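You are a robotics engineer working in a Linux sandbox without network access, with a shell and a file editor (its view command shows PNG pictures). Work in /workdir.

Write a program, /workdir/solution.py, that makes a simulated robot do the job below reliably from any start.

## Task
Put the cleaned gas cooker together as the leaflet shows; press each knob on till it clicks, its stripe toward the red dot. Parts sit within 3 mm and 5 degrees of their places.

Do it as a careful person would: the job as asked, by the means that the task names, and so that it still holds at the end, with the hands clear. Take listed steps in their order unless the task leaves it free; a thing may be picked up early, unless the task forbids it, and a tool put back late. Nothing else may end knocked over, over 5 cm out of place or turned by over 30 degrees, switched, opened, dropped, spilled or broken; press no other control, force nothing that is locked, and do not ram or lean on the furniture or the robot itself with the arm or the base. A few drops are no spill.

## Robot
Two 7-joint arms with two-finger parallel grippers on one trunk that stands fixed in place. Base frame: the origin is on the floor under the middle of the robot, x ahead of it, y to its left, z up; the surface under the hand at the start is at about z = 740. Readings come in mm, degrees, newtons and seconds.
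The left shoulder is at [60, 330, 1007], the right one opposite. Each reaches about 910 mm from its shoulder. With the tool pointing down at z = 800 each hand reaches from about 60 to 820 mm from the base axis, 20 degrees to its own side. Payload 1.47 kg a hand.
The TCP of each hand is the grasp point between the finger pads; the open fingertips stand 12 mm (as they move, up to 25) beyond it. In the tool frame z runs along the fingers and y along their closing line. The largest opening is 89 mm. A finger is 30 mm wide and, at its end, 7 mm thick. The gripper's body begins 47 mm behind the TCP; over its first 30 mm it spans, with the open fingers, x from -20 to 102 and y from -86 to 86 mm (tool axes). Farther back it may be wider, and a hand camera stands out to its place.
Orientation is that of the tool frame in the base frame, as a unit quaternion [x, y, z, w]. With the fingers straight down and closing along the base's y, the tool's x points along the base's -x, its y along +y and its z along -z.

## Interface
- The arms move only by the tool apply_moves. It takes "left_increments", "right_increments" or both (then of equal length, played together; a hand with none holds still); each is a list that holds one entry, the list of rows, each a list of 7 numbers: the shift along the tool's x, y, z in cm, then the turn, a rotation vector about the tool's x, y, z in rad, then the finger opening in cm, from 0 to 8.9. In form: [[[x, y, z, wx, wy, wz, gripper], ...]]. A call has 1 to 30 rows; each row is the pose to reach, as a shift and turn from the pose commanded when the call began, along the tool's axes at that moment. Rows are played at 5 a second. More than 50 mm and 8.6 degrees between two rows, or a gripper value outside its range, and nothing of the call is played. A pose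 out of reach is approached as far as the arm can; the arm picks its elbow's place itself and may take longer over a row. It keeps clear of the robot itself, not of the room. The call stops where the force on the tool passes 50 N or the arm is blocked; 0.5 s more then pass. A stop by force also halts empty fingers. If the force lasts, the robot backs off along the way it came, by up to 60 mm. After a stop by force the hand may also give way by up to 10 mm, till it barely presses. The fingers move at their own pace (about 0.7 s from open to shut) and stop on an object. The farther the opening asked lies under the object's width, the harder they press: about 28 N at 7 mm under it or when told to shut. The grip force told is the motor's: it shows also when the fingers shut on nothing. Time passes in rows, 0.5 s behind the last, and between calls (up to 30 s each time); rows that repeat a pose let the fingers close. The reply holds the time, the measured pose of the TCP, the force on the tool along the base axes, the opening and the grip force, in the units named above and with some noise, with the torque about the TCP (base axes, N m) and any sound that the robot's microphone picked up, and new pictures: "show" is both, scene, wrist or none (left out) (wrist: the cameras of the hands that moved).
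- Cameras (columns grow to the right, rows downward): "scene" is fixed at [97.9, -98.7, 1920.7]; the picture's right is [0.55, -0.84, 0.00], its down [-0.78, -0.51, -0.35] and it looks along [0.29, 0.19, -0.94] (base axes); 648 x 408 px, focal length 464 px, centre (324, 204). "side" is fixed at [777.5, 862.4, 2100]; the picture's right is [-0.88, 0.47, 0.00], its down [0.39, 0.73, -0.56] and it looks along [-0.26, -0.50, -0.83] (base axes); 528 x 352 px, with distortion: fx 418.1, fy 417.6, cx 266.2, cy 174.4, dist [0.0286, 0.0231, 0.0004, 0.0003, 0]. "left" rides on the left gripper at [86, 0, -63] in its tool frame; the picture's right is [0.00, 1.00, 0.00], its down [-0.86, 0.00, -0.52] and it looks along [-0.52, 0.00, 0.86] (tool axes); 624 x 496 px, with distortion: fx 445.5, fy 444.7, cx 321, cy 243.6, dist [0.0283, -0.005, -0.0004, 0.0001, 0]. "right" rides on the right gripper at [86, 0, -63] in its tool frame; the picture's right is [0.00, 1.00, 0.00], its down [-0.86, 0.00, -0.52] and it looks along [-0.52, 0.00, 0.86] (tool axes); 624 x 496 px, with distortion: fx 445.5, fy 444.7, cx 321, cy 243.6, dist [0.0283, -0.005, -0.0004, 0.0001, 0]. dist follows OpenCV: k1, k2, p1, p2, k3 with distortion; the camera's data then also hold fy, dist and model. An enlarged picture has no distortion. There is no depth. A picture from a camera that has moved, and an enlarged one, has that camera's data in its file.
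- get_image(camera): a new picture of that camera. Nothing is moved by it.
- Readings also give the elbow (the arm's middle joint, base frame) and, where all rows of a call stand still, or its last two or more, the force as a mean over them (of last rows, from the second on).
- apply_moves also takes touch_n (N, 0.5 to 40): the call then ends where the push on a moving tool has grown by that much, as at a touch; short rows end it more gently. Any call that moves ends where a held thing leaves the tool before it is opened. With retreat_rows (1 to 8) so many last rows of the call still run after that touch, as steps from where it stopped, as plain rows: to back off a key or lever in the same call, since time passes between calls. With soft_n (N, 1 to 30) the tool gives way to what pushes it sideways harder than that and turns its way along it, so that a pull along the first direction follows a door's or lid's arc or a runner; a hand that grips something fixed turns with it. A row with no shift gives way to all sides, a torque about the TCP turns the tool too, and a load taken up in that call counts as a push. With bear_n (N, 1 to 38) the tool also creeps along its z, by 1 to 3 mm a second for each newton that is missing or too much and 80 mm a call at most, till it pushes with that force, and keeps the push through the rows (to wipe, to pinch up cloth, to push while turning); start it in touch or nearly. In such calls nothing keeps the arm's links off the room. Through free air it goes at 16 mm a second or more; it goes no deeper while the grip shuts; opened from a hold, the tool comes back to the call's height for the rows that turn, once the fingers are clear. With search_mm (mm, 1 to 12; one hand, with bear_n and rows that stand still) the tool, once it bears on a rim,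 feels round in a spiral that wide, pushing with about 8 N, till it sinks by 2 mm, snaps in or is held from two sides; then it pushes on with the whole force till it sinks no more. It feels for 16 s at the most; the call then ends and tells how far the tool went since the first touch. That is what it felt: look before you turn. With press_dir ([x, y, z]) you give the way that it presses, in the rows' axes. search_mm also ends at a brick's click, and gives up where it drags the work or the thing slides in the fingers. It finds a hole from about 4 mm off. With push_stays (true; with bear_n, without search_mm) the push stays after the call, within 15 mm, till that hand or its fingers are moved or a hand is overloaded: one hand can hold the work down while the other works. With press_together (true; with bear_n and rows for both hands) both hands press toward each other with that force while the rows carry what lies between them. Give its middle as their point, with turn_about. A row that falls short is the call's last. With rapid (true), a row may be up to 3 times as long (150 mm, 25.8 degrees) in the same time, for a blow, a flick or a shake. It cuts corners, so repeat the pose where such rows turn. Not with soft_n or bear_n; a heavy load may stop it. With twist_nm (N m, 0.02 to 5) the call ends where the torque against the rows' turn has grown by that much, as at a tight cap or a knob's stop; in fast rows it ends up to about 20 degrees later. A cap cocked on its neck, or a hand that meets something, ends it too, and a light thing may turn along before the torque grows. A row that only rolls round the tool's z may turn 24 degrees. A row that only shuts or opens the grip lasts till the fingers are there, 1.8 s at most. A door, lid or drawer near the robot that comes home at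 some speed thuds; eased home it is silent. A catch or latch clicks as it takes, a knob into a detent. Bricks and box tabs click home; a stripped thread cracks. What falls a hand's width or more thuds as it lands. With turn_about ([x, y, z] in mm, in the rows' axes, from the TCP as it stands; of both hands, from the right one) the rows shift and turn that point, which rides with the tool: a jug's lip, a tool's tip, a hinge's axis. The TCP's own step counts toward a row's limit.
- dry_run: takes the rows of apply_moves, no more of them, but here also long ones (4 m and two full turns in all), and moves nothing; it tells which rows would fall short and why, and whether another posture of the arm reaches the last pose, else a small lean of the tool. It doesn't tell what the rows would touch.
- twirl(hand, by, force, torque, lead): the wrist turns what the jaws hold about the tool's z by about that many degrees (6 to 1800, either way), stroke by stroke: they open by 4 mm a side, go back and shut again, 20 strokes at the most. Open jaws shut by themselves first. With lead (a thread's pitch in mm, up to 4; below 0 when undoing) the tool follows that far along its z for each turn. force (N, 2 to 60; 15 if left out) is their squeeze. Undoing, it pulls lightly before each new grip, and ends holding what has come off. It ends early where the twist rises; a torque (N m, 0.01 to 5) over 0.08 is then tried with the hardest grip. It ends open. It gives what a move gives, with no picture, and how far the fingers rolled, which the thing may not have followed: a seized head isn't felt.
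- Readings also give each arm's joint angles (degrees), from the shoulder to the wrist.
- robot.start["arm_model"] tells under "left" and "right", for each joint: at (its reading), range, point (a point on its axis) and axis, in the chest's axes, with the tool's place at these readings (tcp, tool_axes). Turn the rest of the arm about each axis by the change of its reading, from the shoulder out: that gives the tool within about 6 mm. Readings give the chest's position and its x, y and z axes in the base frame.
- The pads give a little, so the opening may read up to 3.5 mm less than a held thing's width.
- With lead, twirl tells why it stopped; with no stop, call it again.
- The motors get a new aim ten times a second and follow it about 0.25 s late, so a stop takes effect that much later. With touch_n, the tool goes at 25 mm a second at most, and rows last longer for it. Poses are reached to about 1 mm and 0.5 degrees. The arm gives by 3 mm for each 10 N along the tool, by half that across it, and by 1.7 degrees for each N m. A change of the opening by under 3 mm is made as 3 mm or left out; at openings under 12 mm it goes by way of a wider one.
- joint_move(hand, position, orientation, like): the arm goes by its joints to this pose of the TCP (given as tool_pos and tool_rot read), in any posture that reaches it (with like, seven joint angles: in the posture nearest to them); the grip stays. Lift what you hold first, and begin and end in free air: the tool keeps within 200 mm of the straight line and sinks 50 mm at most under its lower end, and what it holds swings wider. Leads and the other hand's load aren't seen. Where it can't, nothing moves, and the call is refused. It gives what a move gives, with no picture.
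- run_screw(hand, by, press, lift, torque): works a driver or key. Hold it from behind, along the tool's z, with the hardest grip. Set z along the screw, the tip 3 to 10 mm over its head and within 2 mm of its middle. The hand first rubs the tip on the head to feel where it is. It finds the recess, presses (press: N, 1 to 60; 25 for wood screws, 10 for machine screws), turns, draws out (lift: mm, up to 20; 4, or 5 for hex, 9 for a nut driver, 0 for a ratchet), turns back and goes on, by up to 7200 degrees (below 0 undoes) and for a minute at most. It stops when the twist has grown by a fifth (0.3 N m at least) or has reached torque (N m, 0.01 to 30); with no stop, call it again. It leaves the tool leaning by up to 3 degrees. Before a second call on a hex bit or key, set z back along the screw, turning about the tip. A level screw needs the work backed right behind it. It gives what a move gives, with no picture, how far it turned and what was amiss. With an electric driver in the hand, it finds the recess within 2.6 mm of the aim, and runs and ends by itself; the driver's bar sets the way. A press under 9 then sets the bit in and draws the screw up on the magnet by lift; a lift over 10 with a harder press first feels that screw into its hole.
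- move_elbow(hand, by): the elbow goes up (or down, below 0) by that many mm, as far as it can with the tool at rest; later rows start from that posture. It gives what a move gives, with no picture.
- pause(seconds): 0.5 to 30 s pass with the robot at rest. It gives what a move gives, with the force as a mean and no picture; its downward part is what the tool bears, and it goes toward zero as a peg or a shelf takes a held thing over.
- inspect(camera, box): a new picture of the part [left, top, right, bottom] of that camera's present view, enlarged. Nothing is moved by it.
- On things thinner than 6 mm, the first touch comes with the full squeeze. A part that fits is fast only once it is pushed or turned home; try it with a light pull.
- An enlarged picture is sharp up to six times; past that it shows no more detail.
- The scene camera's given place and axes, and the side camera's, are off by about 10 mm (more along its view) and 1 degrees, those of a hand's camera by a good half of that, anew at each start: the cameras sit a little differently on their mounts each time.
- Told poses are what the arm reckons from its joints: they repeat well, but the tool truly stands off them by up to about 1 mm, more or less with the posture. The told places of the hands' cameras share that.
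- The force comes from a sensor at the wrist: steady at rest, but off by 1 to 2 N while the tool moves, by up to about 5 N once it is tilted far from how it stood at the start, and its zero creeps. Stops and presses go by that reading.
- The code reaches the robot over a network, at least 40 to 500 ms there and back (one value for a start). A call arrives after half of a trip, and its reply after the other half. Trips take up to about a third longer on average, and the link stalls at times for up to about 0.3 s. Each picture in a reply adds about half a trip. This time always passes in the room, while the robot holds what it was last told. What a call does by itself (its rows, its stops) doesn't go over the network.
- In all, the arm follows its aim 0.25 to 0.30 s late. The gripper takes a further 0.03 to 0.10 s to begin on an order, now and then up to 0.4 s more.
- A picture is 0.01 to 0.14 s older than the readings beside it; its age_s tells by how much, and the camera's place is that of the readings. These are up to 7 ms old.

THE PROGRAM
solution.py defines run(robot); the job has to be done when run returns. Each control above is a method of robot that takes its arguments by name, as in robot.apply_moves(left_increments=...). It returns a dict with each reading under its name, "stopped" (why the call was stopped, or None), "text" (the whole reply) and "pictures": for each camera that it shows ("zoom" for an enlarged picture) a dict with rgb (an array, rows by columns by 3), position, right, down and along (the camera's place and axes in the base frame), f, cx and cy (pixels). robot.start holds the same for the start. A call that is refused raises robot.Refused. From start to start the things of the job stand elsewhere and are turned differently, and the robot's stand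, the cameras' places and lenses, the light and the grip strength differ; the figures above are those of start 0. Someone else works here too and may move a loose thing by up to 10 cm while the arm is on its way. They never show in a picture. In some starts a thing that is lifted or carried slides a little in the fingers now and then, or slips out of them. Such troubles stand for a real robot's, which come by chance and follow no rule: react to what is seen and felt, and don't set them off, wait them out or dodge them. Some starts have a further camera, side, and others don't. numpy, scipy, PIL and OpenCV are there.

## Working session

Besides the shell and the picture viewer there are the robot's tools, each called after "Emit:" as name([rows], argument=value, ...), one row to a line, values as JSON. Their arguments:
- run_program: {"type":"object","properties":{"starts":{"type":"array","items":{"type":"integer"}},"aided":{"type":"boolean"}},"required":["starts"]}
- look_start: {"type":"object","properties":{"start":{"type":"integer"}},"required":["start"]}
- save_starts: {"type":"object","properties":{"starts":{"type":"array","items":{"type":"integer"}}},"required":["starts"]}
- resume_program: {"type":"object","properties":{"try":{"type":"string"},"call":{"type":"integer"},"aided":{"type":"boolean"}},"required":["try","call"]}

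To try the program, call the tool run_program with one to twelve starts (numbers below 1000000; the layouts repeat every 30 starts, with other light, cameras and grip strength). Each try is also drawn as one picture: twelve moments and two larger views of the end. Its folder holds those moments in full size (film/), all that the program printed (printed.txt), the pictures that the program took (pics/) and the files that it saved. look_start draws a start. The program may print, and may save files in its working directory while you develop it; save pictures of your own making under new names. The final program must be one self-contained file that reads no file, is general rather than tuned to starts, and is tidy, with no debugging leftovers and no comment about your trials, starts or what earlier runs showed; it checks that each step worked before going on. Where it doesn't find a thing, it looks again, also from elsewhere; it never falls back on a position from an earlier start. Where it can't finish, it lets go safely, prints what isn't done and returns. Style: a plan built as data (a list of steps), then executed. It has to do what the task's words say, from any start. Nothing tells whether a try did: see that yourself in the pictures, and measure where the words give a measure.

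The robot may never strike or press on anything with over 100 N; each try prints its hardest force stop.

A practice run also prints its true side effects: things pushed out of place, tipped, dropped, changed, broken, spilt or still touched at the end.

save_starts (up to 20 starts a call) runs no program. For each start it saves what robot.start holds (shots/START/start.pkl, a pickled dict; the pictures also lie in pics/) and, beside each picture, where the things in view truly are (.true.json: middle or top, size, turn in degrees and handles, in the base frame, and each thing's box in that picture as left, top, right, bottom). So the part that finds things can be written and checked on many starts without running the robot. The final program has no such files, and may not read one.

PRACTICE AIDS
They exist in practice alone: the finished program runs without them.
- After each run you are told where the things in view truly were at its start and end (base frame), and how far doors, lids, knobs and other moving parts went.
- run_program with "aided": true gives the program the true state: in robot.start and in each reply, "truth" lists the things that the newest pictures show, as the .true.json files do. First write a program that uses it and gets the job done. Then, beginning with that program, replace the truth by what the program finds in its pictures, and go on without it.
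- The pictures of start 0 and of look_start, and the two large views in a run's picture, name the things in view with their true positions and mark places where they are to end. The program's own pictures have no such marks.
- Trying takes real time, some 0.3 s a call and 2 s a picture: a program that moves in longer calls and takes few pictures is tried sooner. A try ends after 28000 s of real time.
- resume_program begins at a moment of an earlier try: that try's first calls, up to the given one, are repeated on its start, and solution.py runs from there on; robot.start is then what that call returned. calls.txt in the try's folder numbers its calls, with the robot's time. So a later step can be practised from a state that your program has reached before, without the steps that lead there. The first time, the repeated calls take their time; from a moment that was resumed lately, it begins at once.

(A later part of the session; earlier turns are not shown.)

```bash
cd /workdir && cat src/c_vision.py src/d_hand.py
```

```text
# --------------------------------------------------------------------------- seeing

CAMERA_MOUNT = shift(86, 0, -63) @ turn("y", -31.15) @ turn("z", 90)
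PADS = shift(z=16)

Match = namedtuple("Match", "shape pose share evidence seen")


def overlap(first, second):
    """Whether two things, each with a shape and a pose, would take up the same room."""
    gap = norm(first.pose[:2, 3] - second.pose[:2, 3])
    return gap < 0.7 * (first.shape.radius + second.shape.radius)


def best_of(matches):
    return max(matches, key=lambda match: match.evidence, default=None)


def without_overlaps(matches):
    """Of matches that claim the same room, keeps the one with the most evidence."""
    kept = []
    for match in sorted(matches, key=lambda match: -match.evidence):
        if not any(overlap(match, other) for other in kept):
            kept.append(match)
    return kept


def fingertip(opening):
    """How far beyond the TCP the fingers end; they swing forward as they close."""
    return np.interp(opening, [0, 15, 30, 45, 60, 75, 89], [24.1, 25.1, 24.8, 23.5, 21, 17.1, 12.3])


def finger_boxes(opening):
    """Pad, back and knuckle of both fingers, as boxes in the tool's axes."""
    inner, end = opening / 2, fingertip(opening)
    one = [((-15, inner, end - 39), (15, inner + 7, end)),
           ((-8, inner + 7, end - 45), (8, inner + 14, end - 7)),
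           ((-14, inner, end - 58), (14, inner + 19, end - 39))]
    return [np.sort(np.multiply(box, (1, side, 1)), axis=0) for side in (1, -1) for box in one]


def refine(views, shape, pose, leeway, frame=None, tolerance=1.6):
    """Pulls a shape onto the edges in these views and tells how well it then agrees with them.

    leeway is how far it is likely to be shifted along and turned round the frame's axes.
    """
    frame = shift(*pose[:3, 3]) if frame is None else frame
    sights = [(view, view.edges_in_sight(shape, pose)) for view in views]
    change, moved = np.zeros(6), pose
    for width in np.geomspace(tolerance, 0.35, 7):
        pulls = np.vstack([view.pull(edges, moved, frame, width) for view, edges in sights])
        rates, misses, weights = pulls[:, :6] * leeway, pulls[:, 6], pulls[:, 7]
        weighted = rates.T * weights
        change += np.linalg.solve(weighted @ rates + np.eye(6), weighted @ misses - change)
        moved = frame @ motion(change * leeway) @ inverse(frame) @ pose
    lengths = np.concatenate([norm(edges[:, 3:], axis=1) for _, edges in sights])
    agreed, seen = np.hstack([view.compare(edges, moved, 0.6)[:2] for view, edges in sights]) @ lengths
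    return Match(shape, moved, agreed / max(seen, 1), agreed - 0.25 * seen, seen / max(lengths.sum(), 1))


def middle(thing):
    return transform(thing.pose, (0, 0, thing.shape.height / 2))


def firmness(views, match):
    """The share of a match's edges that agree, among those that run in its worst direction."""
    totals = np.array([0, 0.2 * match.shape.radius * len(views)])
    for view in views:
        edges = view.edges_in_sight(match.shape, match.pose)
        agreement, shown, _, normals, _ = view.compare(edges, match.pose, 0.6)
        facing = (normals @ circle(1, 0)[:8, :2].T) ** 6 * norm(edges[:, 3:], axis=1)[:, None]
        totals += min(zip(agreement @ facing, shown @ facing), key=lambda pair: pair[0] / (pair[1] + 1))
    return totals[0] / totals[1]


def matches_in_attitudes(views, shape, attitudes, places, step):
    """Matches of a shape whose middle is at one of the places that go with its attitude.

    Their evidence is their firmness, to which the straight lines of a background add little.
    """
    guesses, matches, tried = [], [], []
    for attitude in attitudes:
        poses = level_poses(places(attitude), [0]) @ attitude
        scores = sum(view.balanced_scores(shape, poses, 0.7 * step) for view in views)
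        guesses += [(scores[best], poses[best]) for best in np.argsort(-scores)[:12]]
    for _, pose in sorted(guesses, key=lambda guess: -guess[0]):
        frame = pose @ shift(z=shape.height / 2)
        if len(tried) < 60 and sum(norm(frame[:3, 3] - other) < 2 * step for other in tried) < 12:
            tried.append(frame[:3, 3])
            for spin in (0,) if shape.period in (0, 90) else (0, shape.period / 2):
                leeway = [3, 3, 3, 6, 6, 6 * bool(shape.period)]
                rough = refine(views, shape, pose @ turn("z", spin), leeway, frame, step)
                match = refine(views, shape, rough.pose, leeway, frame)
                matches.append(match._replace(evidence=firmness(views, match)))
    return matches


class View:
    """A picture from a hand's camera, with the edges that are in it."""

    def __init__(self, picture, correction, bias, opening):
        axes = np.array([picture["right"], picture["down"], picture["along"]]).T
        self.told = shift(*picture["position"] + bias)
        self.told[:3, :3] = Rotation.from_matrix(axes).as_matrix()
        self.tool = self.told @ inverse(CAMERA_MOUNT)
        self.camera = self.told @ correction
        self.focal = np.array([picture["f"], picture.get("fy", picture["f"])])
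        self.centre = np.array([picture["cx"], picture["cy"]]) - 0.5
        self.rgb = self._undistorted(picture)
        self.size = np.array(self.rgb.shape[1::-1])
        self.sight = np.zeros(self.rgb.shape[:2], np.float32)
        self.sight[3:-3, 3:-3] = 9999
        for box in finger_boxes(opening):
            self.cover(self.tool, box)
        self._find_edges()

    def _undistorted(self, picture):
        matrix = np.eye(3)
        matrix[[0, 1], [0, 1]], matrix[:2, 2] = self.focal, self.centre
        rgb = np.asarray(picture["rgb"], np.uint8)
        maps = cv2.initUndistortRectifyMap(matrix, np.float64(picture.get("dist", [0] * 5)), None,
                                           matrix, rgb.shape[1::-1], cv2.CV_32FC1)
        return cv2.remap(rgb, *maps, cv2.INTER_CUBIC, borderMode=cv2.BORDER_REPLICATE)

    def _find_edges(self):
        """Notes for each pixel the nearest edge point, its normal and how far it is to be trusted."""
        smooth = cv2.GaussianBlur(self.rgb.astype(np.float32), (0, 0), 0.9)
        dx, dy = (cv2.Sobel(smooth, cv2.CV_32F, *order, scale=1 / 8) for order in ((1, 0), (0, 1)))
        xx, yy, xy = (dx * dx).mean(2), (dy * dy).mean(2), (dx * dy).mean(2)
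        strength = np.sqrt(xx + yy)
        self.brightness = smooth.mean(2)
        angle = np.arctan2(2 * xy, xx - yy) / 2
        normals = np.dstack([np.cos(angle), np.sin(angle)])
        pixels = np.dstack(np.indices(strength.shape)[::-1]).astype(np.float32)
        ahead, behind = (cv2.remap(strength, pixels + way * normals, None, cv2.INTER_LINEAR)
                         for way in (1, -1))
        bend = 2 * strength - ahead - behind
        floor = max(1.5, 3 * np.percentile(strength, 35))
        edge = (strength >= np.maximum(ahead, behind)) & (strength > floor) & (bend > 0.1 * strength)
        points = pixels + normals * ((ahead - behind) / (2 * np.maximum(bend, 1e-3)))[..., None]
        nearest = tuple(ndimage.distance_transform_edt(~edge, return_distances=False,
                                                       return_indices=True))
        trust = np.minimum(5 * strength / (cv2.dilate(strength, np.ones((11, 11))) + 1e-3), 1)
        self.nearest_edge = np.dstack([points, normals, trust])[nearest]

    def cover(self, pose, box):
        """Leaves out the part of the picture that this box takes up."""
        corners = transform(inverse(self.camera) @ pose, grid(*zip(*box)))
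        if corners[:, 2].min() > 10:
            hull = cv2.convexHull(np.int32(self.pixels(corners).round()))
            cv2.fillConvexPoly(self.sight, hull, 0)
            cv2.polylines(self.sight, [hull], True, 0, 5)

    def block(self, pose, box):
        """Ends the lines of sight at this box."""
        rays = self.rays(grid(*map(range, self.sight.shape))[:, ::-1]) @ pose[:3, :3]
        depths = (np.array(box) - transform(inverse(pose), self.camera[:3, 3]))[:, None] / (rays + 1e-9)
        enters, leaves = depths.min(0).max(1), depths.max(0).min(1)
        ends = np.where((0 < enters) & (enters < leaves), enters + 3, np.inf)
        self.sight = np.minimum(self.sight, np.float32(ends).reshape(self.sight.shape))

    def pixels(self, local):
        """Where points that are given in the camera's axes lie in the picture."""
        return local[..., :2] / np.maximum(local[..., 2:], 1) * self.focal + self.centre

    def project(self, points):
        return self.pixels(transform(inverse(self.camera), points))

    def cells(self, pixels):
        """The rows and columns of these pixels, held within the picture."""
        cells = np.clip(pixels + 0.5, 0, self.size - 1).astype(np.int32)
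        return cells[..., 1], cells[..., 0]

    def shows(self, points):
        return self.sight[self.cells(self.project(points))] > 0

    def rays(self, pixels):
        return np.c_[(pixels - self.centre) / self.focal, np.ones(len(pixels))] @ self.camera[:3, :3].T

    def on_level(self, pixels, z):
        """The points at height z that show at these pixels."""
        rays, eye = self.rays(pixels), self.camera[:3, 3]
        return eye + rays * (z - eye[2]) / np.minimum(rays[:, 2:], -0.05)

    def compare(self, edges, poses, tolerance):
        """Compares a model's edge points, at each of these poses, with the picture.

        Gives their agreement (-1 to 1), whether they show, their misses in pixels,
        and their normals and places in the camera's axes.
        """
        local = np.float32(inverse(self.camera) @ poses)
        rotations = local[..., :3, :3].swapaxes(-1, -2)
        points = np.float32(edges[:, :3]) @ rotations + local[..., None, :3, 3]
        ways = np.float32(edges[:, 3:]) @ rotations
        ways = ways[..., :2] * points[..., 2:] - points[..., :2] * ways[..., 2:]
        normals = ways[..., ::-1] * np.float32([-1, 1]) / (norm(ways, axis=-1, keepdims=True) + 1e-6)
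        pixels = self.pixels(points)
        cells = self.cells(pixels)
        found, shown = self.nearest_edge[cells], self.sight[cells] > points[..., 2].clip(1)
        offsets = found[..., :2] - pixels
        width = np.maximum(tolerance * self.focal[0] / np.maximum(points[..., 2], 1), 1.0)
        aligned = 2 * (found[..., 2:4] * normals).sum(-1) ** 4 - 1
        agreement = np.maximum(aligned, -0.4) * np.exp(-(offsets ** 2).sum(-1) / (2 * width ** 2))
        return agreement * found[..., 4] * shown, shown, (offsets * normals).sum(-1), normals, points

    def contrast(self, shape, poses):
        """How much darker the shape's dark points are than its light ones, from -1 to 1."""
        if not shape.shades:
            return np.zeros(poses.shape[:-2])
        local = inverse(self.camera) @ poses
        places = (points @ local[..., :3, :3].swapaxes(-1, -2) + local[..., None, :3, 3]
                  for points in shape.shades)
        dark, light = (self.brightness[self.cells(self.pixels(each))].mean(-1) for each in places)
        return (light - dark) / (light + dark + 1)

    def agreements(self, edges, poses, tolerance):
        batches = np.array_split(poses, 1 + len(poses) * len(edges) // 50000)
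        return np.vstack([self.compare(edges, batch, tolerance)[0] for batch in batches])

    def agreed(self, edges, poses, tolerance):
        """The length of these edges that agrees with the picture, at each pose."""
        return self.agreements(edges, poses, tolerance) @ norm(edges[:, 3:], axis=1)

    def balanced_scores(self, shape, poses, tolerance):
        """The share of edges that agree at each of these parallel poses, all directions counting alike."""
        edges = self.edges_in_sight(shape, poses.mean(0), most=64)
        normals = self.compare(edges, poses.mean(0), tolerance)[3]
        weights = 1 / ((normals @ normals.T) ** 6).sum(1).clip(1)
        return self.agreements(edges, poses, tolerance) @ weights / max(weights.sum(), 1)

    def scores(self, shape, edges, poses, tolerance):
        """How well these edges of the shape, and its shades, agree with the picture at each pose."""
        return (self.agreed(edges, poses, tolerance) / max(length(edges), 1)
                + 0.7 * self.contrast(shape, poses))

    def edges_in_sight(self, shape, pose, most=None):
        return shape.edges_seen_from(transform(inverse(pose), self.camera[:3, 3]), most)

    def pull(self, edges, pose, frame, tolerance):
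        """How the misses of edges change with a motion in this frame, the misses and their weights."""
        agreement, _, misses, normals, points = self.compare(edges, pose, tolerance)
        local, depth = inverse(self.camera) @ frame, np.maximum(points[:, 2:], 1)
        slopes = np.c_[normals, -(normals * points[:, :2] / depth).sum(1)] * self.focal[0] / depth
        turning = np.cross(points - local[:3, 3], slopes) * np.pi / 180
        return np.c_[slopes @ local[:3, :3], turning @ local[:3, :3], misses, agreement.clip(0)]

    def locate(self, shape, pose, within, any_turn=False, tries=8):
        """The best match of a shape that is slid and turned on its level, up to so far from a pose."""
        step = max(1.5, within / 8)
        half_turn = shape.period / 2 if any_turn else min(shape.period / 2, 8)
        spots = pose[:3, 3] + grid(span(within, step), span(within, step), [0])
        poses = level_poses(spots, span(half_turn, np.degrees(step / shape.radius)))
        poses = poses @ shift(*-pose[:3, 3]) @ pose
        scores = self.scores(shape, self.edges_in_sight(shape, pose), poses, 0.7 * step)
        return best_of(refine([self], shape, each, [3, 3, 0, 0, 0, 10 * bool(shape.period)], None, width)
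                       for each, width in zip(poses[np.argsort(-scores)], [step] + [1] * (tries - 1)))

    def locate_held(self, shape, in_hand):
        """The best match of a shape that may have slid and swung between the finger pads."""
        pads, pose = self.tool @ PADS, self.tool @ in_hand
        slides = grid(span(9, 1.5), [0], span(12, 1.5), [0], span(18, 3), [0])
        poses = pads @ np.array([motion(slide) for slide in slides]) @ inverse(pads) @ pose
        likeliest = np.argsort(-self.agreed(self.edges_in_sight(shape, pose), poses, 1.0))[:6]
        unmoved, *slid = (refine([self], shape, each, [2, 0.5, 2, 1, 4, 1], pads)
                          for each in [pose, *poses[likeliest]])
        best = best_of(slid)
        return best if best.share > unmoved.share + 0.1 else unmoved

    def search(self, shape, spots, count):
        """The few best matches of an upright shape at these spots, which form a grid."""
        spots = spots[self.shows(spots + (0, 0, shape.height / 2))]
        turns = np.arange(0, 90, 6) if shape is PAN_SUPPORT else [0]
        if not len(spots):
            return []
        poses = level_poses(spots, turns)
        scores = self.scores(shape, shape.plan_edges, poses, 3.0)
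        matches = []
        while len(matches) < count and scores.max() > 0.12:
            best = poses[scores.argmax()]
            scores[norm(poses[:, :2, 3] - best[:2, 3], axis=1) < 0.7 * shape.radius] = 0
            matches.append(self.locate(shape, best, 4.5, any_turn=shape is KNOB, tries=1))
        return matches

    def find_parts(self, level):
        """All parts that stand on this level."""
        corners = self.on_level(grid([0, self.size[0]], [0, self.size[1]]), level)
        low, high = np.clip([corners.min(0), corners.max(0)], *(self.camera[:3, 3] + [[-450], [450]]))
        matches = []
        for shape in KINDS:
            step = 7 if shape is PAN_SUPPORT else 4
            spots = grid(np.arange(low[0], high[0], step), np.arange(low[1], high[1], step), [level])
            for other in matches:
                if other.share > 0.55 and other.shape is not LARGE_CAP:
                    spots = spots[norm(spots - other.pose[:3, 3], axis=1) > 0.8 * other.shape.radius]
            matches += [match for match in self.search(shape, spots, 6) if match.share > 0.42
                        and match.seen > (0.6 if shape is PAN_SUPPORT else 0.85)
                        and self.contrast(shape, match.pose) >= 0]
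        return without_overlaps(matches)

    def dots(self):
        """Small round dark spots on a light ground: their pixels, and which of them are red."""
        green = self.rgb[..., 1].astype(np.float32)
        ground = cv2.morphologyEx(cv2.blur(green, (3, 3)), cv2.MORPH_CLOSE, np.ones((35, 35)))
        darkness = 1 - green / np.maximum(ground, 1)
        count, labels, stats, _ = cv2.connectedComponentsWithStats(np.uint8(darkness > 0.35))
        spots = []
        for label in range(1, count):
            left, top, width, height, area = stats[label]
            window = np.s_[max(top - 3, 0):top + height + 3, max(left - 3, 0):left + width + 3]
            inside = labels[window] == label
            alone = np.count_nonzero(labels[window]) == area and self.sight[window].all()
            if alone and 4 <= area <= 1200 and area > 0.55 * width * height:
                row, column = ndimage.center_of_mass(np.clip(darkness[window] - 0.15, 0, 0.45))
                colour = self.rgb[window][inside].mean(0)
                spots.append((column + window[1].start, row + window[0].start,
                              colour[0] > 1.6 * colour[1]))
        spots = np.reshape(spots, (-1, 3))
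        return spots[:, :2], spots[:, 2] > 0


# --------------------------------------------------------------------------- moving

WIDE_OPEN = 89.0
WRIST = 0, 0, -247


class Trouble(Exception):
    """Something did not work as it should."""


def hand_boxes(opening):
    """The fingers, their links, the gripper's body, the camera and the wrist, in the tool's axes."""
    knuckle = opening / 2 + 16, fingertip(opening) - 45
    elbow = 53 + 0.37 * opening, np.interp(opening, [0, 30, 60, 89], [-40, -46, -55, -70])
    links = [np.sort([(-8, side * (y - 10), z - 8), (8, side * y, z + 2)], axis=0)
             for y, z in np.linspace(knuckle, elbow, 5)[1:] for side in (1, -1)]
    body = [((-25, -51, -83), (25, 51, -46)), ((-57, -52, -150), (40, 52, -83))]
    camera, wrist = ((40, -16, -100), (107, 16, -62)), ((-50, -50, -300), (50, 50, -150))
    return [*finger_boxes(opening), *links, *body, camera, wrist]


@functools.cache
def hand_points(opening):
    return np.vstack([surface_points([box], max(11, norm(np.subtract(*box)) / 5))
                      for box in hand_boxes(opening)])


def tool_pose(yaw, tilt=0.0):
    """Fingers down, the camera on the side of yaw, and the fingers tilted toward that side."""
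    return turn("z", yaw) @ DOWN @ turn("y", tilt)


def subdivide(poses, step, turn_step=8.0):
    """The poses after the first, with enough others between them for steps of this size."""
    fine = []
    for start, end in zip(poses, poses[1:]):
        distance, angle = apart(start, end)
        count = int(np.ceil(max(distance / step, angle / turn_step, 1)))
        whole = between(start, end)
        fine += [start @ motion(whole * (k + 1) / count) for k in range(count)]
    return fine


class Hand:
    """One arm, with its gripper and its camera."""

    def __init__(self, robot, side):
        self.robot, self.side = robot, side
        self.outward = 1 if side == "left" else -1
        self.shoulder = np.add(robot.start["chest position"], (60, 330 * self.outward, 0))
        self.camera_correction, self.camera_bias, self.offset = np.eye(4), np.zeros(3), np.zeros(3)
        self.ordered_opening, self.parked = WIDE_OPEN, False
        self._read(robot.start)

    def _read(self, reply):
        self.told = shift(*reply[f"{self.side}_tool_pos"])
        self.told[:3, :3] = Rotation.from_quat(reply[f"{self.side}_tool_rot"]).as_matrix()
        self.opening = reply[f"{self.side}_gripper_width"]
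        self.joints = reply[f"{self.side}_joint angles"]
        return reply

    @property
    def pose(self):
        """The tool's pose, in the frame that the camera's place is told in."""
        return shift(*self.offset) @ self.told

    def _increments(self, poses):
        rows, last = [], np.zeros(3)
        for pose in poses:
            way, rotation = np.split(between(self.pose, pose), 2)
            other_way_round = rotation * (1 - 360 / max(norm(rotation), 1e-9))
            last = min(rotation, other_way_round, key=lambda vector: norm(vector - last))
            rows.append([*way / 10, *np.radians(last), self.ordered_opening / 10])
        return {f"{self.side}_increments": [np.round(rows, 5).tolist()]}

    def play(self, poses, **options):
        try:
            return self._read(self.robot.apply_moves(**self._increments(poses), **options))
        except self.robot.Refused as refusal:
            raise Trouble(f"a move was refused ({refusal})") from refusal

    def move(self, poses, step=40.0, **options):
        """Goes through these poses; gives the reason if it is stopped on the way."""
        rows = subdivide([self.pose, *poses], step)
        rows.append(rows[-1])
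        for first in range(0, len(rows), 30):
            stopped = self.play(rows[first:first + 30], **options)["stopped"]
            if stopped:
                return stopped
        return None

    def can_follow(self, poses):
        every = 1 + len(poses) // 28
        rows = self._increments([*poses[every::every], poses[-1]])
        return "fall short" not in self.robot.dry_run(**rows)["text"]

    def settle(self, goal):
        """Goes to a pose nearby, and takes out most of what the joints' friction leaves."""
        stopped = self.move([goal], step=10)
        for _ in range(3):
            if stopped or apart(self.pose, goal)[0] < 0.45:
                break
            stopped = self.move([self.pose @ motion(between(self.pose, goal) / 2)])
        if stopped or apart(self.pose, goal)[0] > 3:
            raise Trouble(stopped or f"the {self.side} hand fell short of its goal")

    def set_opening(self, opening):
        if opening != self.ordered_opening:
            self.ordered_opening = opening
            self.play([self.pose])

    def withdraw(self, opening, distance=32):
        """Opens the fingers and draws them straight back."""
        self.set_opening(opening)
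        self.move([self.pose @ shift(z=-distance)], step=8)

    def press(self, force, **options):
        """Bears straight down with this force; tells whether a click was heard."""
        down = (-self.pose[2, :3]).round(4).tolist()
        return "heard" in self.play([self.pose] * 5, bear_n=force, press_dir=down, **options)

    def look(self):
        picture = self.play([self.pose], show="wrist")["pictures"][self.side]
        view = View(picture, self.camera_correction, self.camera_bias, self.opening)
        self.offset = view.tool[:3, 3] - self.told[:3, 3]
        return view

    def posture(self, pose):
        """With the elbow up: the wrist's bearing, its distance out and up, and the tool's roll."""
        x, y, up = transform(pose, WRIST) - self.shoulder
        bearing = np.degrees(np.arctan2(y, x))
        return bearing, np.hypot(x, y), up, wrap(heading(pose @ DOWN) - bearing)

    def strain(self, pose):
        """Near 0 for an easy pose; from 1 on, too far, too near or too twisted for the arm."""
        _, out, up, roll = self.posture(pose)
        across = norm(transform(pose, WRIST) - self.shoulder + (0, 660 * self.outward, 0))
        limits = ((np.hypot(out - 76, up) - 580) / 62, (280 - out) / 90, (420 - across) / 190,
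                  (abs(roll) - 130) / 35)
        return max(0, *limits) ** 2 + abs(roll) / 3600

    def unwind(self):
        """Takes a twist out of the shoulder's joints; the hand has to be in free air."""
        _, lift, twist, bend, _, pitch, _ = self.joints
        if abs(twist) < 25:
            return
        bearing, _, _, roll = self.posture(self.pose)
        like = [-self.outward * bearing, lift * np.cos(np.radians(twist)), 0, bend, 0, pitch,
                self.outward * roll]
        orientation = Rotation.from_matrix(self.told[:3, :3]).as_quat().tolist()
        with contextlib.suppress(self.robot.Refused):
            self._read(self.robot.joint_move(hand=self.side, position=self.told[:3, 3].tolist(),
                                             orientation=orientation, like=list(map(float, like))))

    def crossing(self, start, goal):
        """Poses along a line that bends round the shoulder, with the wrist kept in its range."""
        (bearing, out, _, roll), (end_bearing, end_out, _, end_roll) = map(self.posture, (start, goal))
        swing = wrap(end_bearing - bearing) + end_roll - roll
        tilt = between(turn("z", swing) @ start, goal) * (0, 0, 0, 1, 1, 1)
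        way = goal[:3, 3] - start[:3, 3]
        count = int(max(norm(way) / 30, abs(swing) / 7, norm(tilt) / 7)) + 1
        poses = []
        for share in np.arange(1, count + 1) / count:
            pose = turn("z", swing * share) @ start @ motion(tilt * share)
            pose[:3, 3] = start[:3, 3] + way * share
            here, distance = self.posture(pose)[:2]
            push = max(0, min(out, end_out, 260) - distance)
            poses.append(shift(*transform(turn("z", here), (push, 0, 0))) @ pose)
        return poses
```

```bash
cd /workdir && cat src/e_bench.py src/f_grips.py; cat build.sh; cat dev/rec.py dev/n.sh
```

```text
# ------------------------------------------------------------------------ the bench

TABLE_HEIGHT = 740.0
COOKER_VIEWPOINTS = ((470, 60), (470, -150), (470, 270), (330, 60), (640, 60))
# Spots to look down on, in the cooker's axes, for the left hand; the right hand mirrors them.
VIEWPOINTS = ((-110, 130), (-110, 450), (150, 400))
MORE_VIEWPOINTS = ((-190, 0), (-190, 290), (20, 330), (20, 580), (-230, 600), (280, 520), (120, 90))
# Views for calibration: the spot's y in the cooker's axes, the roll, the tilt and the distance.
CALIBRATION_VIEWS = ((0, 0, 31, 300), (20, 0, 0, 270), (100, 90, 0, 170), (100, 150, -15, 210),
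                     (100, 0, 0, 160), (100, -90, 0, 170), (60, -140, 10, 260))


@dataclass(eq=False)
class Part:
    shape: Shape
    pose: np.ndarray
    evidence: float = np.inf
    fitted: bool = False


def pair_dots(view, cooker):
    """Pairs the cooker's dots with their pixels, given rough poses of the cooker and the camera."""
    pixels, is_red = view.dots()
    best, best_score = np.zeros((0, 2), int), 0
    for level in cooker[2, 3] + span(36, 6):
        seen = transform(inverse(cooker), view.on_level(pixels, level)) * (1, 1, 0)
        for offset in (seen[is_red, None] - DOTS[DOT_IS_RED]).reshape(-1, 3):
            nearness = (8 - norm(seen[:, None] - offset - DOTS, axis=2)) * (is_red[:, None] == DOT_IS_RED)
            pairs = np.argwhere((nearness > 0) & (nearness == nearness.max(0)))
            score = nearness[tuple(pairs.T)].sum()
            if norm(offset) < 55 and len(pairs) > 2 and score > best_score:
                best, best_score = pairs, score
    return DOTS[best[:, 1]], pixels[best[:, 0]]


def rough_cooker_pose(view, level=TABLE_HEIGHT + COOKER_HEIGHT):
    """The cooker's pose from its two red dots, or None if the view doesn't show them."""
    pixels, is_red = view.dots()
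    reds = view.on_level(pixels[is_red], level)
    for left, right in itertools.permutations(reds, 2):
        x, y, _ = left - right
        pose = shift(*(left + right) / 2) @ turn("z", np.degrees(np.arctan2(-x, y)))
        pose = pose @ shift(-DOTS[0, 0])
        if abs(np.hypot(x, y) - 2 * BURNER_Y) < 25 and len(pair_dots(view, pose)[0]) >= 4:
            return pose
    return None


def fit_camera(sightings, cooker):
    """The camera's correction and the cooker's pose that best explain these views of the dots."""
    def unpack(values):
        return motion(values[:6]), cooker @ shift(*values[6:8]) @ turn("z", values[8])

    def misses(values):
        correction, pose = unpack(values)
        found = [view.pixels(transform(inverse(view.told @ correction) @ pose, dots)) - pixels
                 for view, dots, pixels in sightings]
        return np.r_[np.vstack(found).ravel(), values[:6] / (30, 30, 30, 3, 3, 3)]

    if sum(len(dots) > 0 for _, dots, _ in sightings) < 4:
        raise Trouble("a hand's camera saw too little of the cooker's dots")
    fit = optimize.least_squares(misses, np.zeros(9), loss="soft_l1", f_scale=0.7)
    if np.median(np.abs(fit.fun)) > 1.2:
        raise Trouble("a hand's camera could not be calibrated on the cooker's dots")
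    return unpack(fit.x)


class Relief:
    """The height of the table and of the things on it, each widened by a margin."""
    CELL = 3.0

    def __init__(self, table, things, margin):
        points = np.vstack([transform(thing.pose, thing.shape.skin) for thing in things] + [(0, 0, 0)])
        border = margin + 6 * self.CELL
        self.corner = points[:, :2].min(0) - border
        self.heights = np.full(np.int32((np.ptp(points[:, :2], axis=0) + 2 * border) / self.CELL), table)
        np.maximum.at(self.heights, self.cells(points), points[:, 2])
        self.heights = ndimage.maximum_filter(self.heights, 5 + 2 * round(margin / self.CELL))
        self.heights = ndimage.minimum_filter(self.heights, 5)

    def cells(self, points):
        cells = np.int32((points[..., :2] - self.corner) / self.CELL + 0.5)
        return tuple(np.moveaxis(np.clip(cells, 0, np.subtract(self.heights.shape, 1)), -1, 0))

    def depths(self, points):
        return self.heights[self.cells(points)] - points[..., 2]

    def lift(self, points):
        """How far each set of points has to be raised to rest on the relief."""
        return self.depths(points).max(-1)


class Bench:
    """The two hands, what they know of the things on the table, and their ways among them."""

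    def __init__(self, robot):
        self.hands = [Hand(robot, "left"), Hand(robot, "right")]
        self.cooker, self.jolted = None, False
        self.burner_y = {}
        self.parts = []

    @property
    def table(self):
        return TABLE_HEIGHT if self.cooker is None else self.cooker[2, 3] - COOKER_HEIGHT

    def other(self, hand):
        return self.hands[hand is self.hands[0]]

    def loose(self, shape):
        return [part for part in self.parts if part.shape is shape and not part.fitted]

    def clearance(self, points, without=None):
        """How far each of these points is from the cooker and the parts."""
        room = np.full(points.shape[:-1], 40.0)
        low = points[..., 2] < self.table + 170
        if self.cooker is None or not low.any():
            return room
        points = points[low]
        gaps = COOKER.distance(transform(inverse(self.cooker), points))
        for part in self.parts:
            local = transform(inverse(part.pose), points)
            near = norm(local, axis=1) < part.shape.radius + part.shape.height + 40
            if part is not without and near.any():
                gaps[near] = np.minimum(gaps[near], part.shape.distance(local[near]))
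        room[low] = np.minimum(gaps, 40)
        return room

    def into_leaflet(self, points):
        """How far these points reach into the room that is left to the leaflet, behind the cooker."""
        if self.cooker is None:
            return 0
        x, y, z = transform(inverse(self.cooker), points).reshape(-1, 3).T
        return max(0, np.min([x - 170, 310 - np.abs(y), 255 - z], 0).max())

    def before_leaflet(self, pose):
        """The pose, drawn straight toward the robot till it is well in front of the leaflet."""
        if self.cooker is None or pose[2, 3] > self.table + 310:
            return pose
        depth = transform(inverse(self.cooker), pose[:3, 3])[0]
        return shift(*self.cooker[:3, 0] * min(0, 30 - depth)) @ pose

    def relief(self, margin, parts=None):
        cooker = [] if self.cooker is None else [Part(COOKER, self.cooker)]
        return Relief(self.table, cooker + (self.parts if parts is None else parts), margin)

    def route(self, hand, goal, load=None):
        """The way up, across and down to the goal, or None if the arm has none.

        load is a held part, with its pose in the tool's axes; it is carried no higher than needed.
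        """
        corners = [hand.pose, goal]
        if norm(goal[:2, 3] - hand.pose[:2, 3]) > 40 or apart(*corners)[1] > 30:
            corners[1:1] = map(self.before_leaflet, corners)
        poses = np.array([hand.pose, *itertools.chain(*map(hand.crossing, corners, corners[1:]))])
        bodies, lifts = [(hand_points(round(hand.opening)), 15)], [np.zeros(len(poses))]
        if load:
            bodies.append((transform(load.pose, load.shape.skin[:400]), 7))
            poses[1:-1, 2, 3] = poses[:, 2, 3].min()
        for points, margin in bodies:
            swept = np.array([transform(pose, points) for pose in poses])
            lifts += [self.table + (36 if load else 72) - swept[..., 2].min(1),
                      self.relief(margin).lift(swept) + 14]
        heights = poses[:, 2, 3] + np.max(lifts, 0)
        along = np.r_[0, np.cumsum(norm(np.diff(poses[:, :2, 3], axis=0), axis=1))]
        poses[:, 2, 3] = (heights - (np.abs(along - along[:, None]) - 30).clip(0)).max(1)
        poses = [*poses, goal]
        easy = max(map(hand.strain, poses)) < max(1.2, hand.strain(poses[0]) + 0.1)
        return poses if easy and hand.can_follow(poses) else None

    def go(self, hand, goals, load=None):
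        """Takes the hand to the first of these goals that it has a way to, and gives its number."""
        for second_try in (False, True):
            if second_try:
                self.unwind_aloft(hand)
            for number, goal in enumerate(goals):
                poses = self.route(hand, goal, load)
                if poses:
                    hand.parked = False
                    if stopped := hand.move(poses, step=30 if load else 45):
                        raise Trouble(stopped)
                    return number
        raise Trouble(f"the {hand.side} hand found no way to its goal")

    def unwind_aloft(self, hand):
        aloft = shift(z=max(0, self.table + 300 - hand.pose[2, 3])) @ self.before_leaflet(hand.pose)
        poses = abs(hand.joints[2]) > 25 and self.route(hand, aloft)
        if poses and not hand.move(poses):
            hand.unwind()

    def travel(self, hand, goals, load=None):
        """Like go, once the other hand is out of the way and this one's joints have room to turn."""
        self.park(self.other(hand))
        if not load and max(abs(hand.joints[0]), abs(hand.joints[2])) > 120:
            self.unwind_aloft(hand)
        return self.go(hand, goals, load)

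    def park(self, hand):
        if not hand.parked:
            spot = hand.shoulder + (230, 270 * hand.outward, 70)
            self.go(hand, [shift(*spot) @ tool_pose(yaw * hand.outward) for yaw in (50, 0, 100)])
            hand.unwind()
            hand.parked = True

    def look(self, hand):
        view = hand.look()
        if self.cooker is not None:
            view.block(self.cooker, COOKER_BODY)
        return view

    def look_at(self, hand, spot, distance, tilt, roll=0):
        """A view with this spot in its middle, taken with about this roll of the wrist."""
        bearing = np.degrees(np.arctan2(*(spot - hand.shoulder)[1::-1]))
        aim = transform(CAMERA_MOUNT, (0, 0, distance))
        goals, relief, body = [], self.relief(15), hand_points(WIDE_OPEN)
        for extra, change in itertools.product((0, -15, 15), (0, -30, 30, -60, 60, -100, 100, -140, 140)):
            goal = shift(*spot) @ tool_pose(bearing + roll + change, tilt + extra) @ shift(*-aim)
            goal[2, 3] += max(0, relief.lift(transform(goal, body)) + 10)
            if hand.strain(goal) < 0.7 and self.into_leaflet(transform(goal, body)) < 40:
                goals.append(goal)
        hand.set_opening(WIDE_OPEN)
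        self.travel(hand, goals)
        return self.look(hand)

    def look_down(self, hand, spot, distance=430):
        return self.look_at(hand, np.r_[spot[:2], self.table], distance, tilt=31)

    def find_cooker(self):
        for spot in COOKER_VIEWPOINTS:
            with contextlib.suppress(Trouble):
                view = self.look_down(self.hands[0], spot, 450)
                pose = rough_cooker_pose(view, self.table + COOKER_HEIGHT)
                if pose is not None:
                    return self.shift_cooker(pose)
        raise Trouble("the cooker was not found")

    def shift_cooker(self, pose):
        """Notes a new pose of the cooker, and of all that is fitted to it."""
        for part in self.parts:
            if part.fitted:
                part.pose = pose @ inverse(self.cooker) @ part.pose
        self.cooker = pose

    def follow_cooker(self):
        """If the cooker may have been jolted, looks where it stands now; it slides easily."""
        for second_try in (False, True) if self.jolted else ():
            if second_try:
                self.find_cooker()
            view = self.look_at(self.hands[0], transform(self.cooker, (SPINDLE_X + 10, 0, 0)), 300, 31)
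            match = view.locate(COOKER, self.cooker, 12)
            note('follow', COOKER.name, match, self.cooker)
            if match.share > 0.3:
                self.shift_cooker(match.pose)
                break
        self.jolted = False

    def feel_cooker_top(self, hand):
        """The height at which the fingertips touch the cooker's top."""
        hand.set_opening(20)
        above = self.cooker @ shift(*FREE_SPOT) @ shift(z=50)
        self.travel(hand, [above @ tool_pose(yaw) for yaw in (0, 180)])
        start = hand.pose
        touched = hand.move([shift(z=-45) @ start], step=3, touch_n=3)
        height = hand.pose[2, 3] - fingertip(hand.opening)
        hand.move([start])
        if not touched:
            raise Trouble("the cooker's top was not felt where it was seen")
        return height

    def calibrate(self, hand):
        """Finds how the hand's camera sits, and makes it agree with the other on the cooker."""
        sightings = []
        for y, roll, tilt, distance in CALIBRATION_VIEWS:
            spot = transform(self.cooker, (SPINDLE_X + 10, y * hand.outward, 0))
            with contextlib.suppress(Trouble):
                view = self.look_at(hand, spot, distance, tilt, roll)
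                sightings.append((view, *pair_dots(view, self.cooker)))
        felt = shift(z=self.feel_cooker_top(hand) - self.cooker[2, 3]) @ self.cooker
        hand.camera_correction, cooker = fit_camera(sightings, felt)
        if hand is self.hands[0]:
            self.cooker = cooker
        spindle = SPINDLE_X, BURNER_Y * hand.outward, 0
        hand.camera_bias = transform(self.cooker, spindle) - transform(cooker, spindle)

    def tell_burners_apart(self):
        view = self.look_down(self.hands[0], transform(self.cooker, (-20, 0, 0)), 360)

        def bosses(burner_y):
            return [Part(BOSSES[size], self.cooker @ shift(BURNER_X, y, PLATE_TOP), fitted=True)
                    for size, y in burner_y.items()]

        def agreement(burner_y):
            return sum(view.locate(boss.shape, boss.pose, 3).share for boss in bosses(burner_y))

        self.burner_y = max(({"small": y, "large": -y} for y in (BURNER_Y, -BURNER_Y)), key=agreement)
        self.parts += bosses(self.burner_y)

    def survey(self, hand, viewpoint):
        """Looks down on a spot and notes the loose parts that stand round it."""
        x, y = viewpoint
        with contextlib.suppress(Trouble):
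            view = self.look_down(hand, transform(self.cooker, (x, y * hand.outward, 0)))
            view.cover(self.cooker, COOKER_BODY)
            for match in view.find_parts(self.table):
                rivals = [part for part in self.parts if overlap(part, match) and not part.fitted]
                if all(match.evidence > part.evidence for part in rivals):
                    self.parts = [part for part in self.parts if part not in rivals]
                    self.parts.append(Part(match.shape, match.pose, match.evidence))

    def get_to_know(self, shapes):
        """Finds the cooker, calibrates both cameras and looks for a part of each of these shapes."""
        self.park(self.hands[1])
        self.hands[0].unwind()
        self.find_cooker()
        for hand in self.hands:
            self.calibrate(hand)
            if not self.burner_y:
                self.tell_burners_apart()
            for viewpoint in VIEWPOINTS:
                self.survey(hand, viewpoint)
        for hand, viewpoint in itertools.product(self.hands[::-1], MORE_VIEWPOINTS):
            if any(len(self.loose(shape)) < shapes.count(shape) for shape in shapes):
                self.survey(hand, viewpoint)

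    def possible(self, views, matches):
        """The matches that rest on something and reach into nothing that is still there, best first."""
        there = [part for part in self.parts
                 if part.fitted or any(overlap(part, match) for match in matches)
                 and firmness(views, refine(views, part.shape, part.pose, [2, 2, 0, 0, 0, 0])) > 0.25]
        narrow, wide, weighed = self.relief(-3, there), self.relief(3, there), []
        for match in matches:
            skin = transform(match.pose, match.shape.skin)
            sunk, afloat = np.percentile(narrow.depths(skin), 96), -wide.lift(skin)
            doubt = max(0.06 * (sunk - 0.5), min(0.04 * (afloat - 1.5), 0.25), 0)
            known = any(part.shape is match.shape and norm((part.pose - match.pose)[:2, 3]) < 8
                        and norm((part.pose - match.pose)[:3, 3]) < 14 for part in there)
            if match.evidence > 0.15 and doubt < 0.45 and not known:
                weighed.append(match._replace(evidence=match.evidence - doubt))
        return without_overlaps(weighed)

    def hunt(self, views, shape, places, step):
        """Matches of a part that stands upright or, if none of these is good, lies any way up."""
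        attitudes, matches = list(shape.attitudes(max(1.6 * step, 6))), []
        for tipped in (False, True):
            group = [attitude for attitude in attitudes if (lean(attitude) > 1) == tipped]
            matches += matches_in_attitudes(views, shape, group, places, step)
            likely = self.possible(views, matches)
            if likely and likely[0].evidence > (0.38 if shape is PAN_SUPPORT else 0.48):
                break
        note_hunt(views, shape, self, likely)
        return likely

    def scan(self, hand, shape, spot):
        """Likely matches of a part that rests, any way up, on whatever there is round a spot."""
        views = [self.look_at(hand, spot, 330, 15, roll) for roll in (-105, 105)]
        step = max(5, shape.radius / 13)
        spots = spot + grid(span(130, step), span(130, step), [0])
        reliefs = self.relief(-3), self.relief(-3, [part for part in self.parts if part.fitted])

        def resting_places(attitude):
            skins = np.float32(spots[:, None] + transform(attitude, shape.skin[:100]))
            places = [spots + np.outer(relief.lift(skins), (0, 0, 1)) for relief in reliefs]
            return np.unique(np.vstack(places), axis=0)

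        return self.hunt(views, shape, resting_places, step)

    def examine(self, hand, rough):
        """Looks closely, from three sides, at what may be a part; gives its best match, if any."""
        shape, spot = rough.shape, middle(rough)
        views = [self.look_at(hand, spot, 140 + 1.5 * shape.radius, 5, roll) for roll in (115, 0, -115)]
        step = max(2.5, shape.radius / 20)
        places = spot + grid(span(7.5, step), span(7.5, step), span(10, step))
        return best_of(self.hunt(views, shape, lambda attitude: places, step))

    def find_again(self, shape, last_seen):
        """Looks for a part where it was last seen, then farther and farther off, and notes it."""
        others = transform(self.cooker, grid((-200, 20, 240), np.arange(-550, 551, 220), [0]))
        for x, y, _ in [last_seen, *sorted(others, key=lambda other: norm(other - last_seen))]:
            spot = np.array([x, y, self.table + 30])
            hand = min(self.hands, key=lambda hand: norm(spot - hand.shoulder) + 90 * hand.parked)
            with contextlib.suppress(Trouble):
                for rough in self.scan(hand, shape, spot)[:3]:
                    match = self.examine(hand, rough)
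                    if match and match.evidence > 0.3:
                        self.parts = [part for part in self.parts
                                      if part.fitted or norm(middle(part) - middle(match)) > 10]
                        self.parts.append(Part(shape, match.pose))
                        return True
        return False


# -------------------------------------------------------------------------- gripping

# tool: the tool's pose in the part's axes; opening: for coming and going; width: when gripped.
Grip = namedtuple("Grip", "tool opening width drawback", defaults=[0.0])
STANDOFF = 32.0


def pinches(width, tips, lowest, tilts=(0, 12, -12, 24, -24), yaws=(0,), drawback=0.0):
    """Grips from above, with the tips at one height and their corners above another."""
    grips = []
    for tilt, yaw in itertools.product(tilts, yaws):
        height = max(tips, lowest + 15 * np.sin(np.radians(abs(tilt))))
        tool = shift(z=height) @ tool_pose(yaw, tilt) @ shift(z=-fingertip(width))
        grips.append(Grip(tool, 1.1 * width + 9, width, drawback))
    return grips


def wall_grips(rim):
    """Grips on a drip bowl's sloping wall, with the fingers along the slope."""
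    along_wall = shift(0, rim - 7.7, 8.8) @ turn("x", -37)
    return [Grip(along_wall @ tool_pose(yaw) @ shift(z=-fingertip(5)), 12.5, 5) for yaw in (0, 180)]


def prong_grips():
    """Grips on one prong of a pan support, with the camera over its middle."""
    return [Grip(shift(51, 0, 54) @ tool_pose(180, tilt) @ shift(z=9 - fingertip(8)), 24, 8)
            for tilt in (0, 12, -12, 24, 34)]


GRIPS = {
    SMALL_BOWL: wall_grips(52), LARGE_BOWL: wall_grips(61),
    TUBE: pinches(20, tips=20.5, lowest=20),
    SMALL_CROWN: pinches(51, tips=10, lowest=6), LARGE_CROWN: pinches(59, tips=10, lowest=6),
    SMALL_CAP: pinches(51, 4, 2, tilts=(0, 8, -8)) + pinches(51, 8, 5, (0, 12, -12), drawback=4),
    LARGE_CAP: pinches(59, 4, 2, tilts=(0, 8, -8)) + pinches(59, 8, 5, (0, 12, -12), drawback=4),
    PAN_SUPPORT: prong_grips(),
    RING: pinches(48, 1, 0.8, tilts=(0,)) + pinches(48, 1, 0.8, (8, -8), drawback=2),
    KNOB: pinches(12, tips=12, lowest=12, yaws=(0, 180)),
}
# The width and height at which a part is taken if it has tipped over or stands in a tight place.
WAISTS = {TUBE: (17, 7), SMALL_CROWN: (51, 13), LARGE_CROWN: (59, 13), SMALL_CAP: (51, 9.5),
          LARGE_CAP: (59, 9.5), RING: (48, 2.8), KNOB: (35.6, 5.5)}


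@functools.cache
def waist_grips(shape):
    """Grips across the shape's waist, from all sides."""
    if shape not in WAISTS:
        return []
    (width, z), grips = WAISTS[shape], []
    fingers = surface_points(finger_boxes(width + 1), 2)
    yaws = range(0, 360, 30) if shape is KNOB else [0]
    for yaw, tilt, beyond, aside in itertools.product(yaws, range(0, 360, 15), (8, 4.2), span(11, 5.5)):
        tool = shift(z=z) @ tool_pose(yaw, tilt) @ shift(aside, 0, beyond - fingertip(width))
        if shape.distance(transform(tool, fingers)).min() > 0.2:
            grips.append(Grip(tool, width + 13, width, 6 + abs(aside) / 5 - beyond / 3))
    return grips


def same_poses(shape, pose):
    """The poses in which the shape stands just as it does in this one."""
    return [pose @ turn("z", angle) for angle in np.arange(0, 359, shape.period or 12)]


def backed_off(tool, distance=STANDOFF):
    return tool @ shift(z=-distance)


def between_pads(grip, in_hand):
    """The pose in the tool's axes nearest to this one that the shut fingers allow."""
    slide = between(PADS, in_hand @ grip.tool @ PADS) * (1, 0, 1, 0, 1, 0)
    return PADS @ motion(slide) @ inverse(grip.tool @ PADS)


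def gap_between_hands(opening, other_pose, other_opening):
    """How near a hand comes to the other, whose pose is given in the first one's axes."""
    points = transform(other_pose, np.vstack([surface_points(finger_boxes(other_opening), 5),
                                              hand_points(other_opening)]))
    return min(box_distance(low, high, points).min() for low, high in hand_boxes(opening))


#!/bin/bash
# build.sh [extra files]: concatenates the pieces
cd /workdir && cat src/*.py "$@" > solution.py && python3 -c "import solution"


# ---- development only
import pickle as _pk, time as _tm
LOG=[]
_look=Hand.look
def _rec_look(self):
    picture = self.play([self.pose], show="wrist")["pictures"][self.side]
    view = View(picture, self.camera_correction, self.camera_bias, self.opening)
    self.offset = view.tool[:3, 3] - self.told[:3, 3]
    import sys
    f=sys._getframe(1);names=[]
    while f and len(names)<4: names.append(f.f_code.co_name);f=f.f_back
    LOG.append(dict(pic=picture,side=self.side,w=self.opening,cal=self.camera_correction,told=self.told,bias=self.camera_bias,by=names,q=self.joints,truth=self.last.get('truth'),t=self.last['time_s']))
    return view
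Hand.look=_rec_look
_read0=Hand._read
def _rec_read(self,reply):
    self.last=reply
    return _read0(self,reply)
Hand._read=_rec_read
def dump(): _pk.dump(LOG,open('log.pkl','wb'))
def _can(self, poses):
    every = 1 + len(poses) // 28
    rows = self._increments([*poses[every::every], poses[-1]])
    t=self.robot.dry_run(**rows)["text"]
    if "fall short" in t: note('DRY',self.side,self.pose[:3,3].round(),poses[-1][:3,3].round(),np.round(self.posture(self.pose)),np.round(self.posture(poses[-1])),self.joints,len(poses),t[:300])
    return "fall short" not in t
Hand.can_follow=_can
np.set_printoptions(precision=1,suppress=True,linewidth=220)
_notes=open('notes.txt','w') if not __import__('os').path.exists('src') else None
def note(*a):
    a=list(a)
    for i,x in enumerate(a):
        if isinstance(x,Match):
            a[i]=f'share {x.share:.2f} seen {x.seen:.2f}';LOG[-1].setdefault('matches',[]).append((x.shape.name,x.pose,a[i+1],a[0]))
            a[i+1]=between(a[i+1],x.pose);break
    print(f'[{len(LOG)-1}]',*a,file=_notes,flush=True)
_print=print
def print(*a,**k):
    if 'file' not in k and _notes: _print(f'[{len(LOG)-1}] !!',*a,file=_notes,flush=True)
    _print(*a,**k)
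_run=run
_gtk=Bench.get_to_know
def _gtk2(self,shapes):
    _gtk(self,shapes)
    note('cooker',self.cooker[:3,3],round(heading(self.cooker),2),self.burner_y,[(between(np.eye(4),h.camera_correction),h.camera_bias,h.offset) for h in self.hands],len(self.parts))
Bench.get_to_know=_gtk2
def run(robot):
    t=_tm.process_time()
    try: _run(robot)
    finally: dump();print('cpu',round(_tm.process_time()-t),'pictures',len(LOG))
def note_hunt(views, shape, bench, matches):
    import sys
    f=sys._getframe(2);spot,within=f.f_locals['spot'],f.f_code.co_name
    LOG[-1]['hunt']=dict(shape=shape.name,spot=spot,within=within,cooker=bench.cooker,parts=[(p.shape.name,p.pose,p.fitted) for p in bench.parts],n=len(views))
    note('hunt',shape.name,spot,within,[f'{middle(m).round()} l{lean(m.pose):.0f} e{m.evidence:.2f}' for m in matches[:3]],'truth',[(t['centre']) for t in (LOG[-1]['truth'] or []) if shape.name in t['name'].replace('chrome knob ring','chrome knob_ring' if shape is KNOB else 'chrome knob ring').replace('knob_','')])
#!/bin/bash
# the unusual lines of a run's notes
for r in "$@"; do echo "== $r"; grep -E "${G:-!!|hunt|tipped|relay|meeting|offered|searched}" /workdir/runs/$r/notes.txt | grep -v -E "DRY|on purpose" | sed 's/array(//g; s/np.float64(//g; s/  */ /g; s/\.0\b//g; s/ burner / /; s/ drip / /'"; s/'//g" | cut -c1-${W:-200}; done
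```

```bash
cd /workdir && sed -n 170,192p runs/025_start7/notes.txt | cut -c1-220; grep -n -E '!!' runs/025_start7/notes.txt | cut -c1-260 | head -40; head -5 runs/025_start7/calls.txt; ls runs/025_start7; cat dev/inject.py dev/short.py
```

```text
[124] tipped knob ring left [350.1  -2.3 748.3] 180.0
[125] see knob ring share 0.78 seen 1.00 [-0.1 -0.3  0.  -0.  -0.   0. ]
[126] see knob ring share 0.81 seen 1.00 [ 0.3 -0.1 -0.  -0.  -0.   0. ]
[126] gripped 47.6 [ 0.7  0.3  3.  -0.  -0.2 -0.4]
[126] !! knob ring: let go on purpose
[126] DROP knob ring [441.8  73.6 914.2]
[127] follow cooker share 0.84 seen 1.00 [-0.   0.2  0.   0.   0.   0. ]
[129] hunt knob ring [441.8  73.6 770.4] scan ['[323.  35. 744.] l6 e0.44'] truth [[462.0, 0.0, 806.0], [323.0, 35.0, 744.0]]
[132] hunt knob ring [323.1  35.1 743.9] examine ['[323.  35. 744.] l1 e0.61'] truth [[462.0, 0.0, 806.0], [323.0, 35.0, 744.0]]
[132] direct knob ring left [323.4  34.9 740.1] 0.0
[133] see knob ring share 0.73 seen 1.00 [-0.1 -0.3 -0.  -0.  -0.   0. ]
[134] see knob ring share 0.81 seen 1.00 [ 0.1 -0.3 -0.  -0.  -0.   0. ]
[134] gripped 46.4 [-0.4  0.6  0.3  0.2  0.1  0.1]
[135] held knob ring share 0.79 seen 0.79 [ 0.2 -0.3  0.   0.8 -0.2 -0.2]
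[135] lowered [ 0.6  0.5  6.4 -0.1  0.1  0.2] [0.6, -1.6, -0.5]
[136] held knob ring share 0.52 seen 0.77 [ 0.2 -0.3 -0.1  0.3 -0.2 -0.1]
[136] searched [-1.5 -1.  -0.6 -0.  -0.7  3. ] on: [0.3, 0.0, 1007.0]
chest axes: [[1.0, 0.0, -0.0002], [0.0, 1.0, 0.0], [0.0002, 0.0, 1.0]]
stops so far: 1, the hardest at 50 N
[137] held knob ring share 0.48 seen 0.78 [ 0.1 -0.3  0.3  0.1  0.1 -0.1]
[137] in [-1.4 -0.8 -0.4 -0.  -0.8  3.1] None
[138] seat0 knob ring share 0.51 seen 1.00 [-1.  -0.8  0.   0.   0.  -0. ]
[138] seat1 knob ring share 0.52 seen 1.00 [-1.3 -0.8 -0.4  0.4 -0.5 -0. ]
15:[27] !! large drip bowl: let go on purpose
48:[46] !! mixing tube: let go on purpose
84:[66] !! small burner cap: let go on purpose
102:[78] !! large burner cap: let go on purpose
120:[90] !! pan support: let go on purpose
138:[102] !! pan support: let go on purpose
156:[114] !! knob ring: let go on purpose
174:[126] !! knob ring: let go on purpose
207:[145] !! knob: let go on purpose
245:[164] !! last checks [True, True, True, True]
246:[164] !! cpu 744 pictures 165
1 0.1 s dry_run
2 6.7 s apply_moves
3 8.9 s apply_moves
4 10.7 s joint_move
5 10.7 s dry_run
calls.txt
film
film.png
log.pkl
notes.txt
pics
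printed.txt
solution.py

# ---- practice only: lets go of the part at a random moment of a carry
INJECT = dict(p=0.6, only=None, most=1)
_rng = np.random.default_rng(int(__import__('time').time()))
_count = {}
_go = Bench.go
def _go_drop(self, hand, goals, load=None):
    if load is None or _rng.random() > INJECT['p'] or (INJECT['only'] and load.shape.name.split()[-1] not in INJECT['only']) or _count.get(STEP[0], 0) >= INJECT['most']:
        return _go(self, hand, goals, load)
    _count[STEP[0]] = _count.get(STEP[0], 0) + 1
    for goal in goals:
        poses = self.route(hand, goal, load)
        if poses: break
    rows = subdivide([hand.pose, *poses], 30)
    k = int(_rng.integers(2, max(3, len(rows))))
    rows = rows[:k + 2]
    if len(rows) > 30:
        hand.play(rows[:-30]); rows = rows[-30:]
    inc = hand._increments(rows)
    for row in list(inc.values())[0][0][-2:]: row[6] = (self.grip.width + 6) / 10
    hand._read(hand.robot.apply_moves(**inc))
    hand.opening = -10
    raise Trouble('let go on purpose')
Bench.go = _go_drop
STEP = [None]
_fit = Fitter.fit
def _fit2(self, step, *a):
    STEP[0] = step
    return _fit(self, step, *a)
Fitter.fit = _fit2

# ---- practice only: a short search, and on with the next step
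_find_again = Bench.find_again
def _short(self, shape, last_seen):
    n = [0]; scan = self.scan
    def limited(*a):
        n[0] += 1
        if n[0] > 4: raise Trouble('enough')
        return scan(*a)
    self.scan = limited
    try: return _find_again(self, shape, last_seen)
    finally: del self.scan
Bench.find_again = _short
ATTEMPTS = 6
def run(robot):
    fitter = Fitter(robot)
    fitter.get_to_know([step.shape for step in PLAN])
    failed = set()
    for step in PLAN:
        if step.x == BURNER_X and step.shape is not PAN_SUPPORT and (step.burner, step.x) in failed or step.x == SPINDLE_X and (step.burner, step.x) in failed: continue
        if not fitter.fit(step):
            print('Not done', step.shape.name, step.burner); failed.add((step.burner, step.x))
    if not failed: print('last checks', [fitter.still_holds(step) for step in LAST_CHECKS])
    fitter.stand_clear()
```

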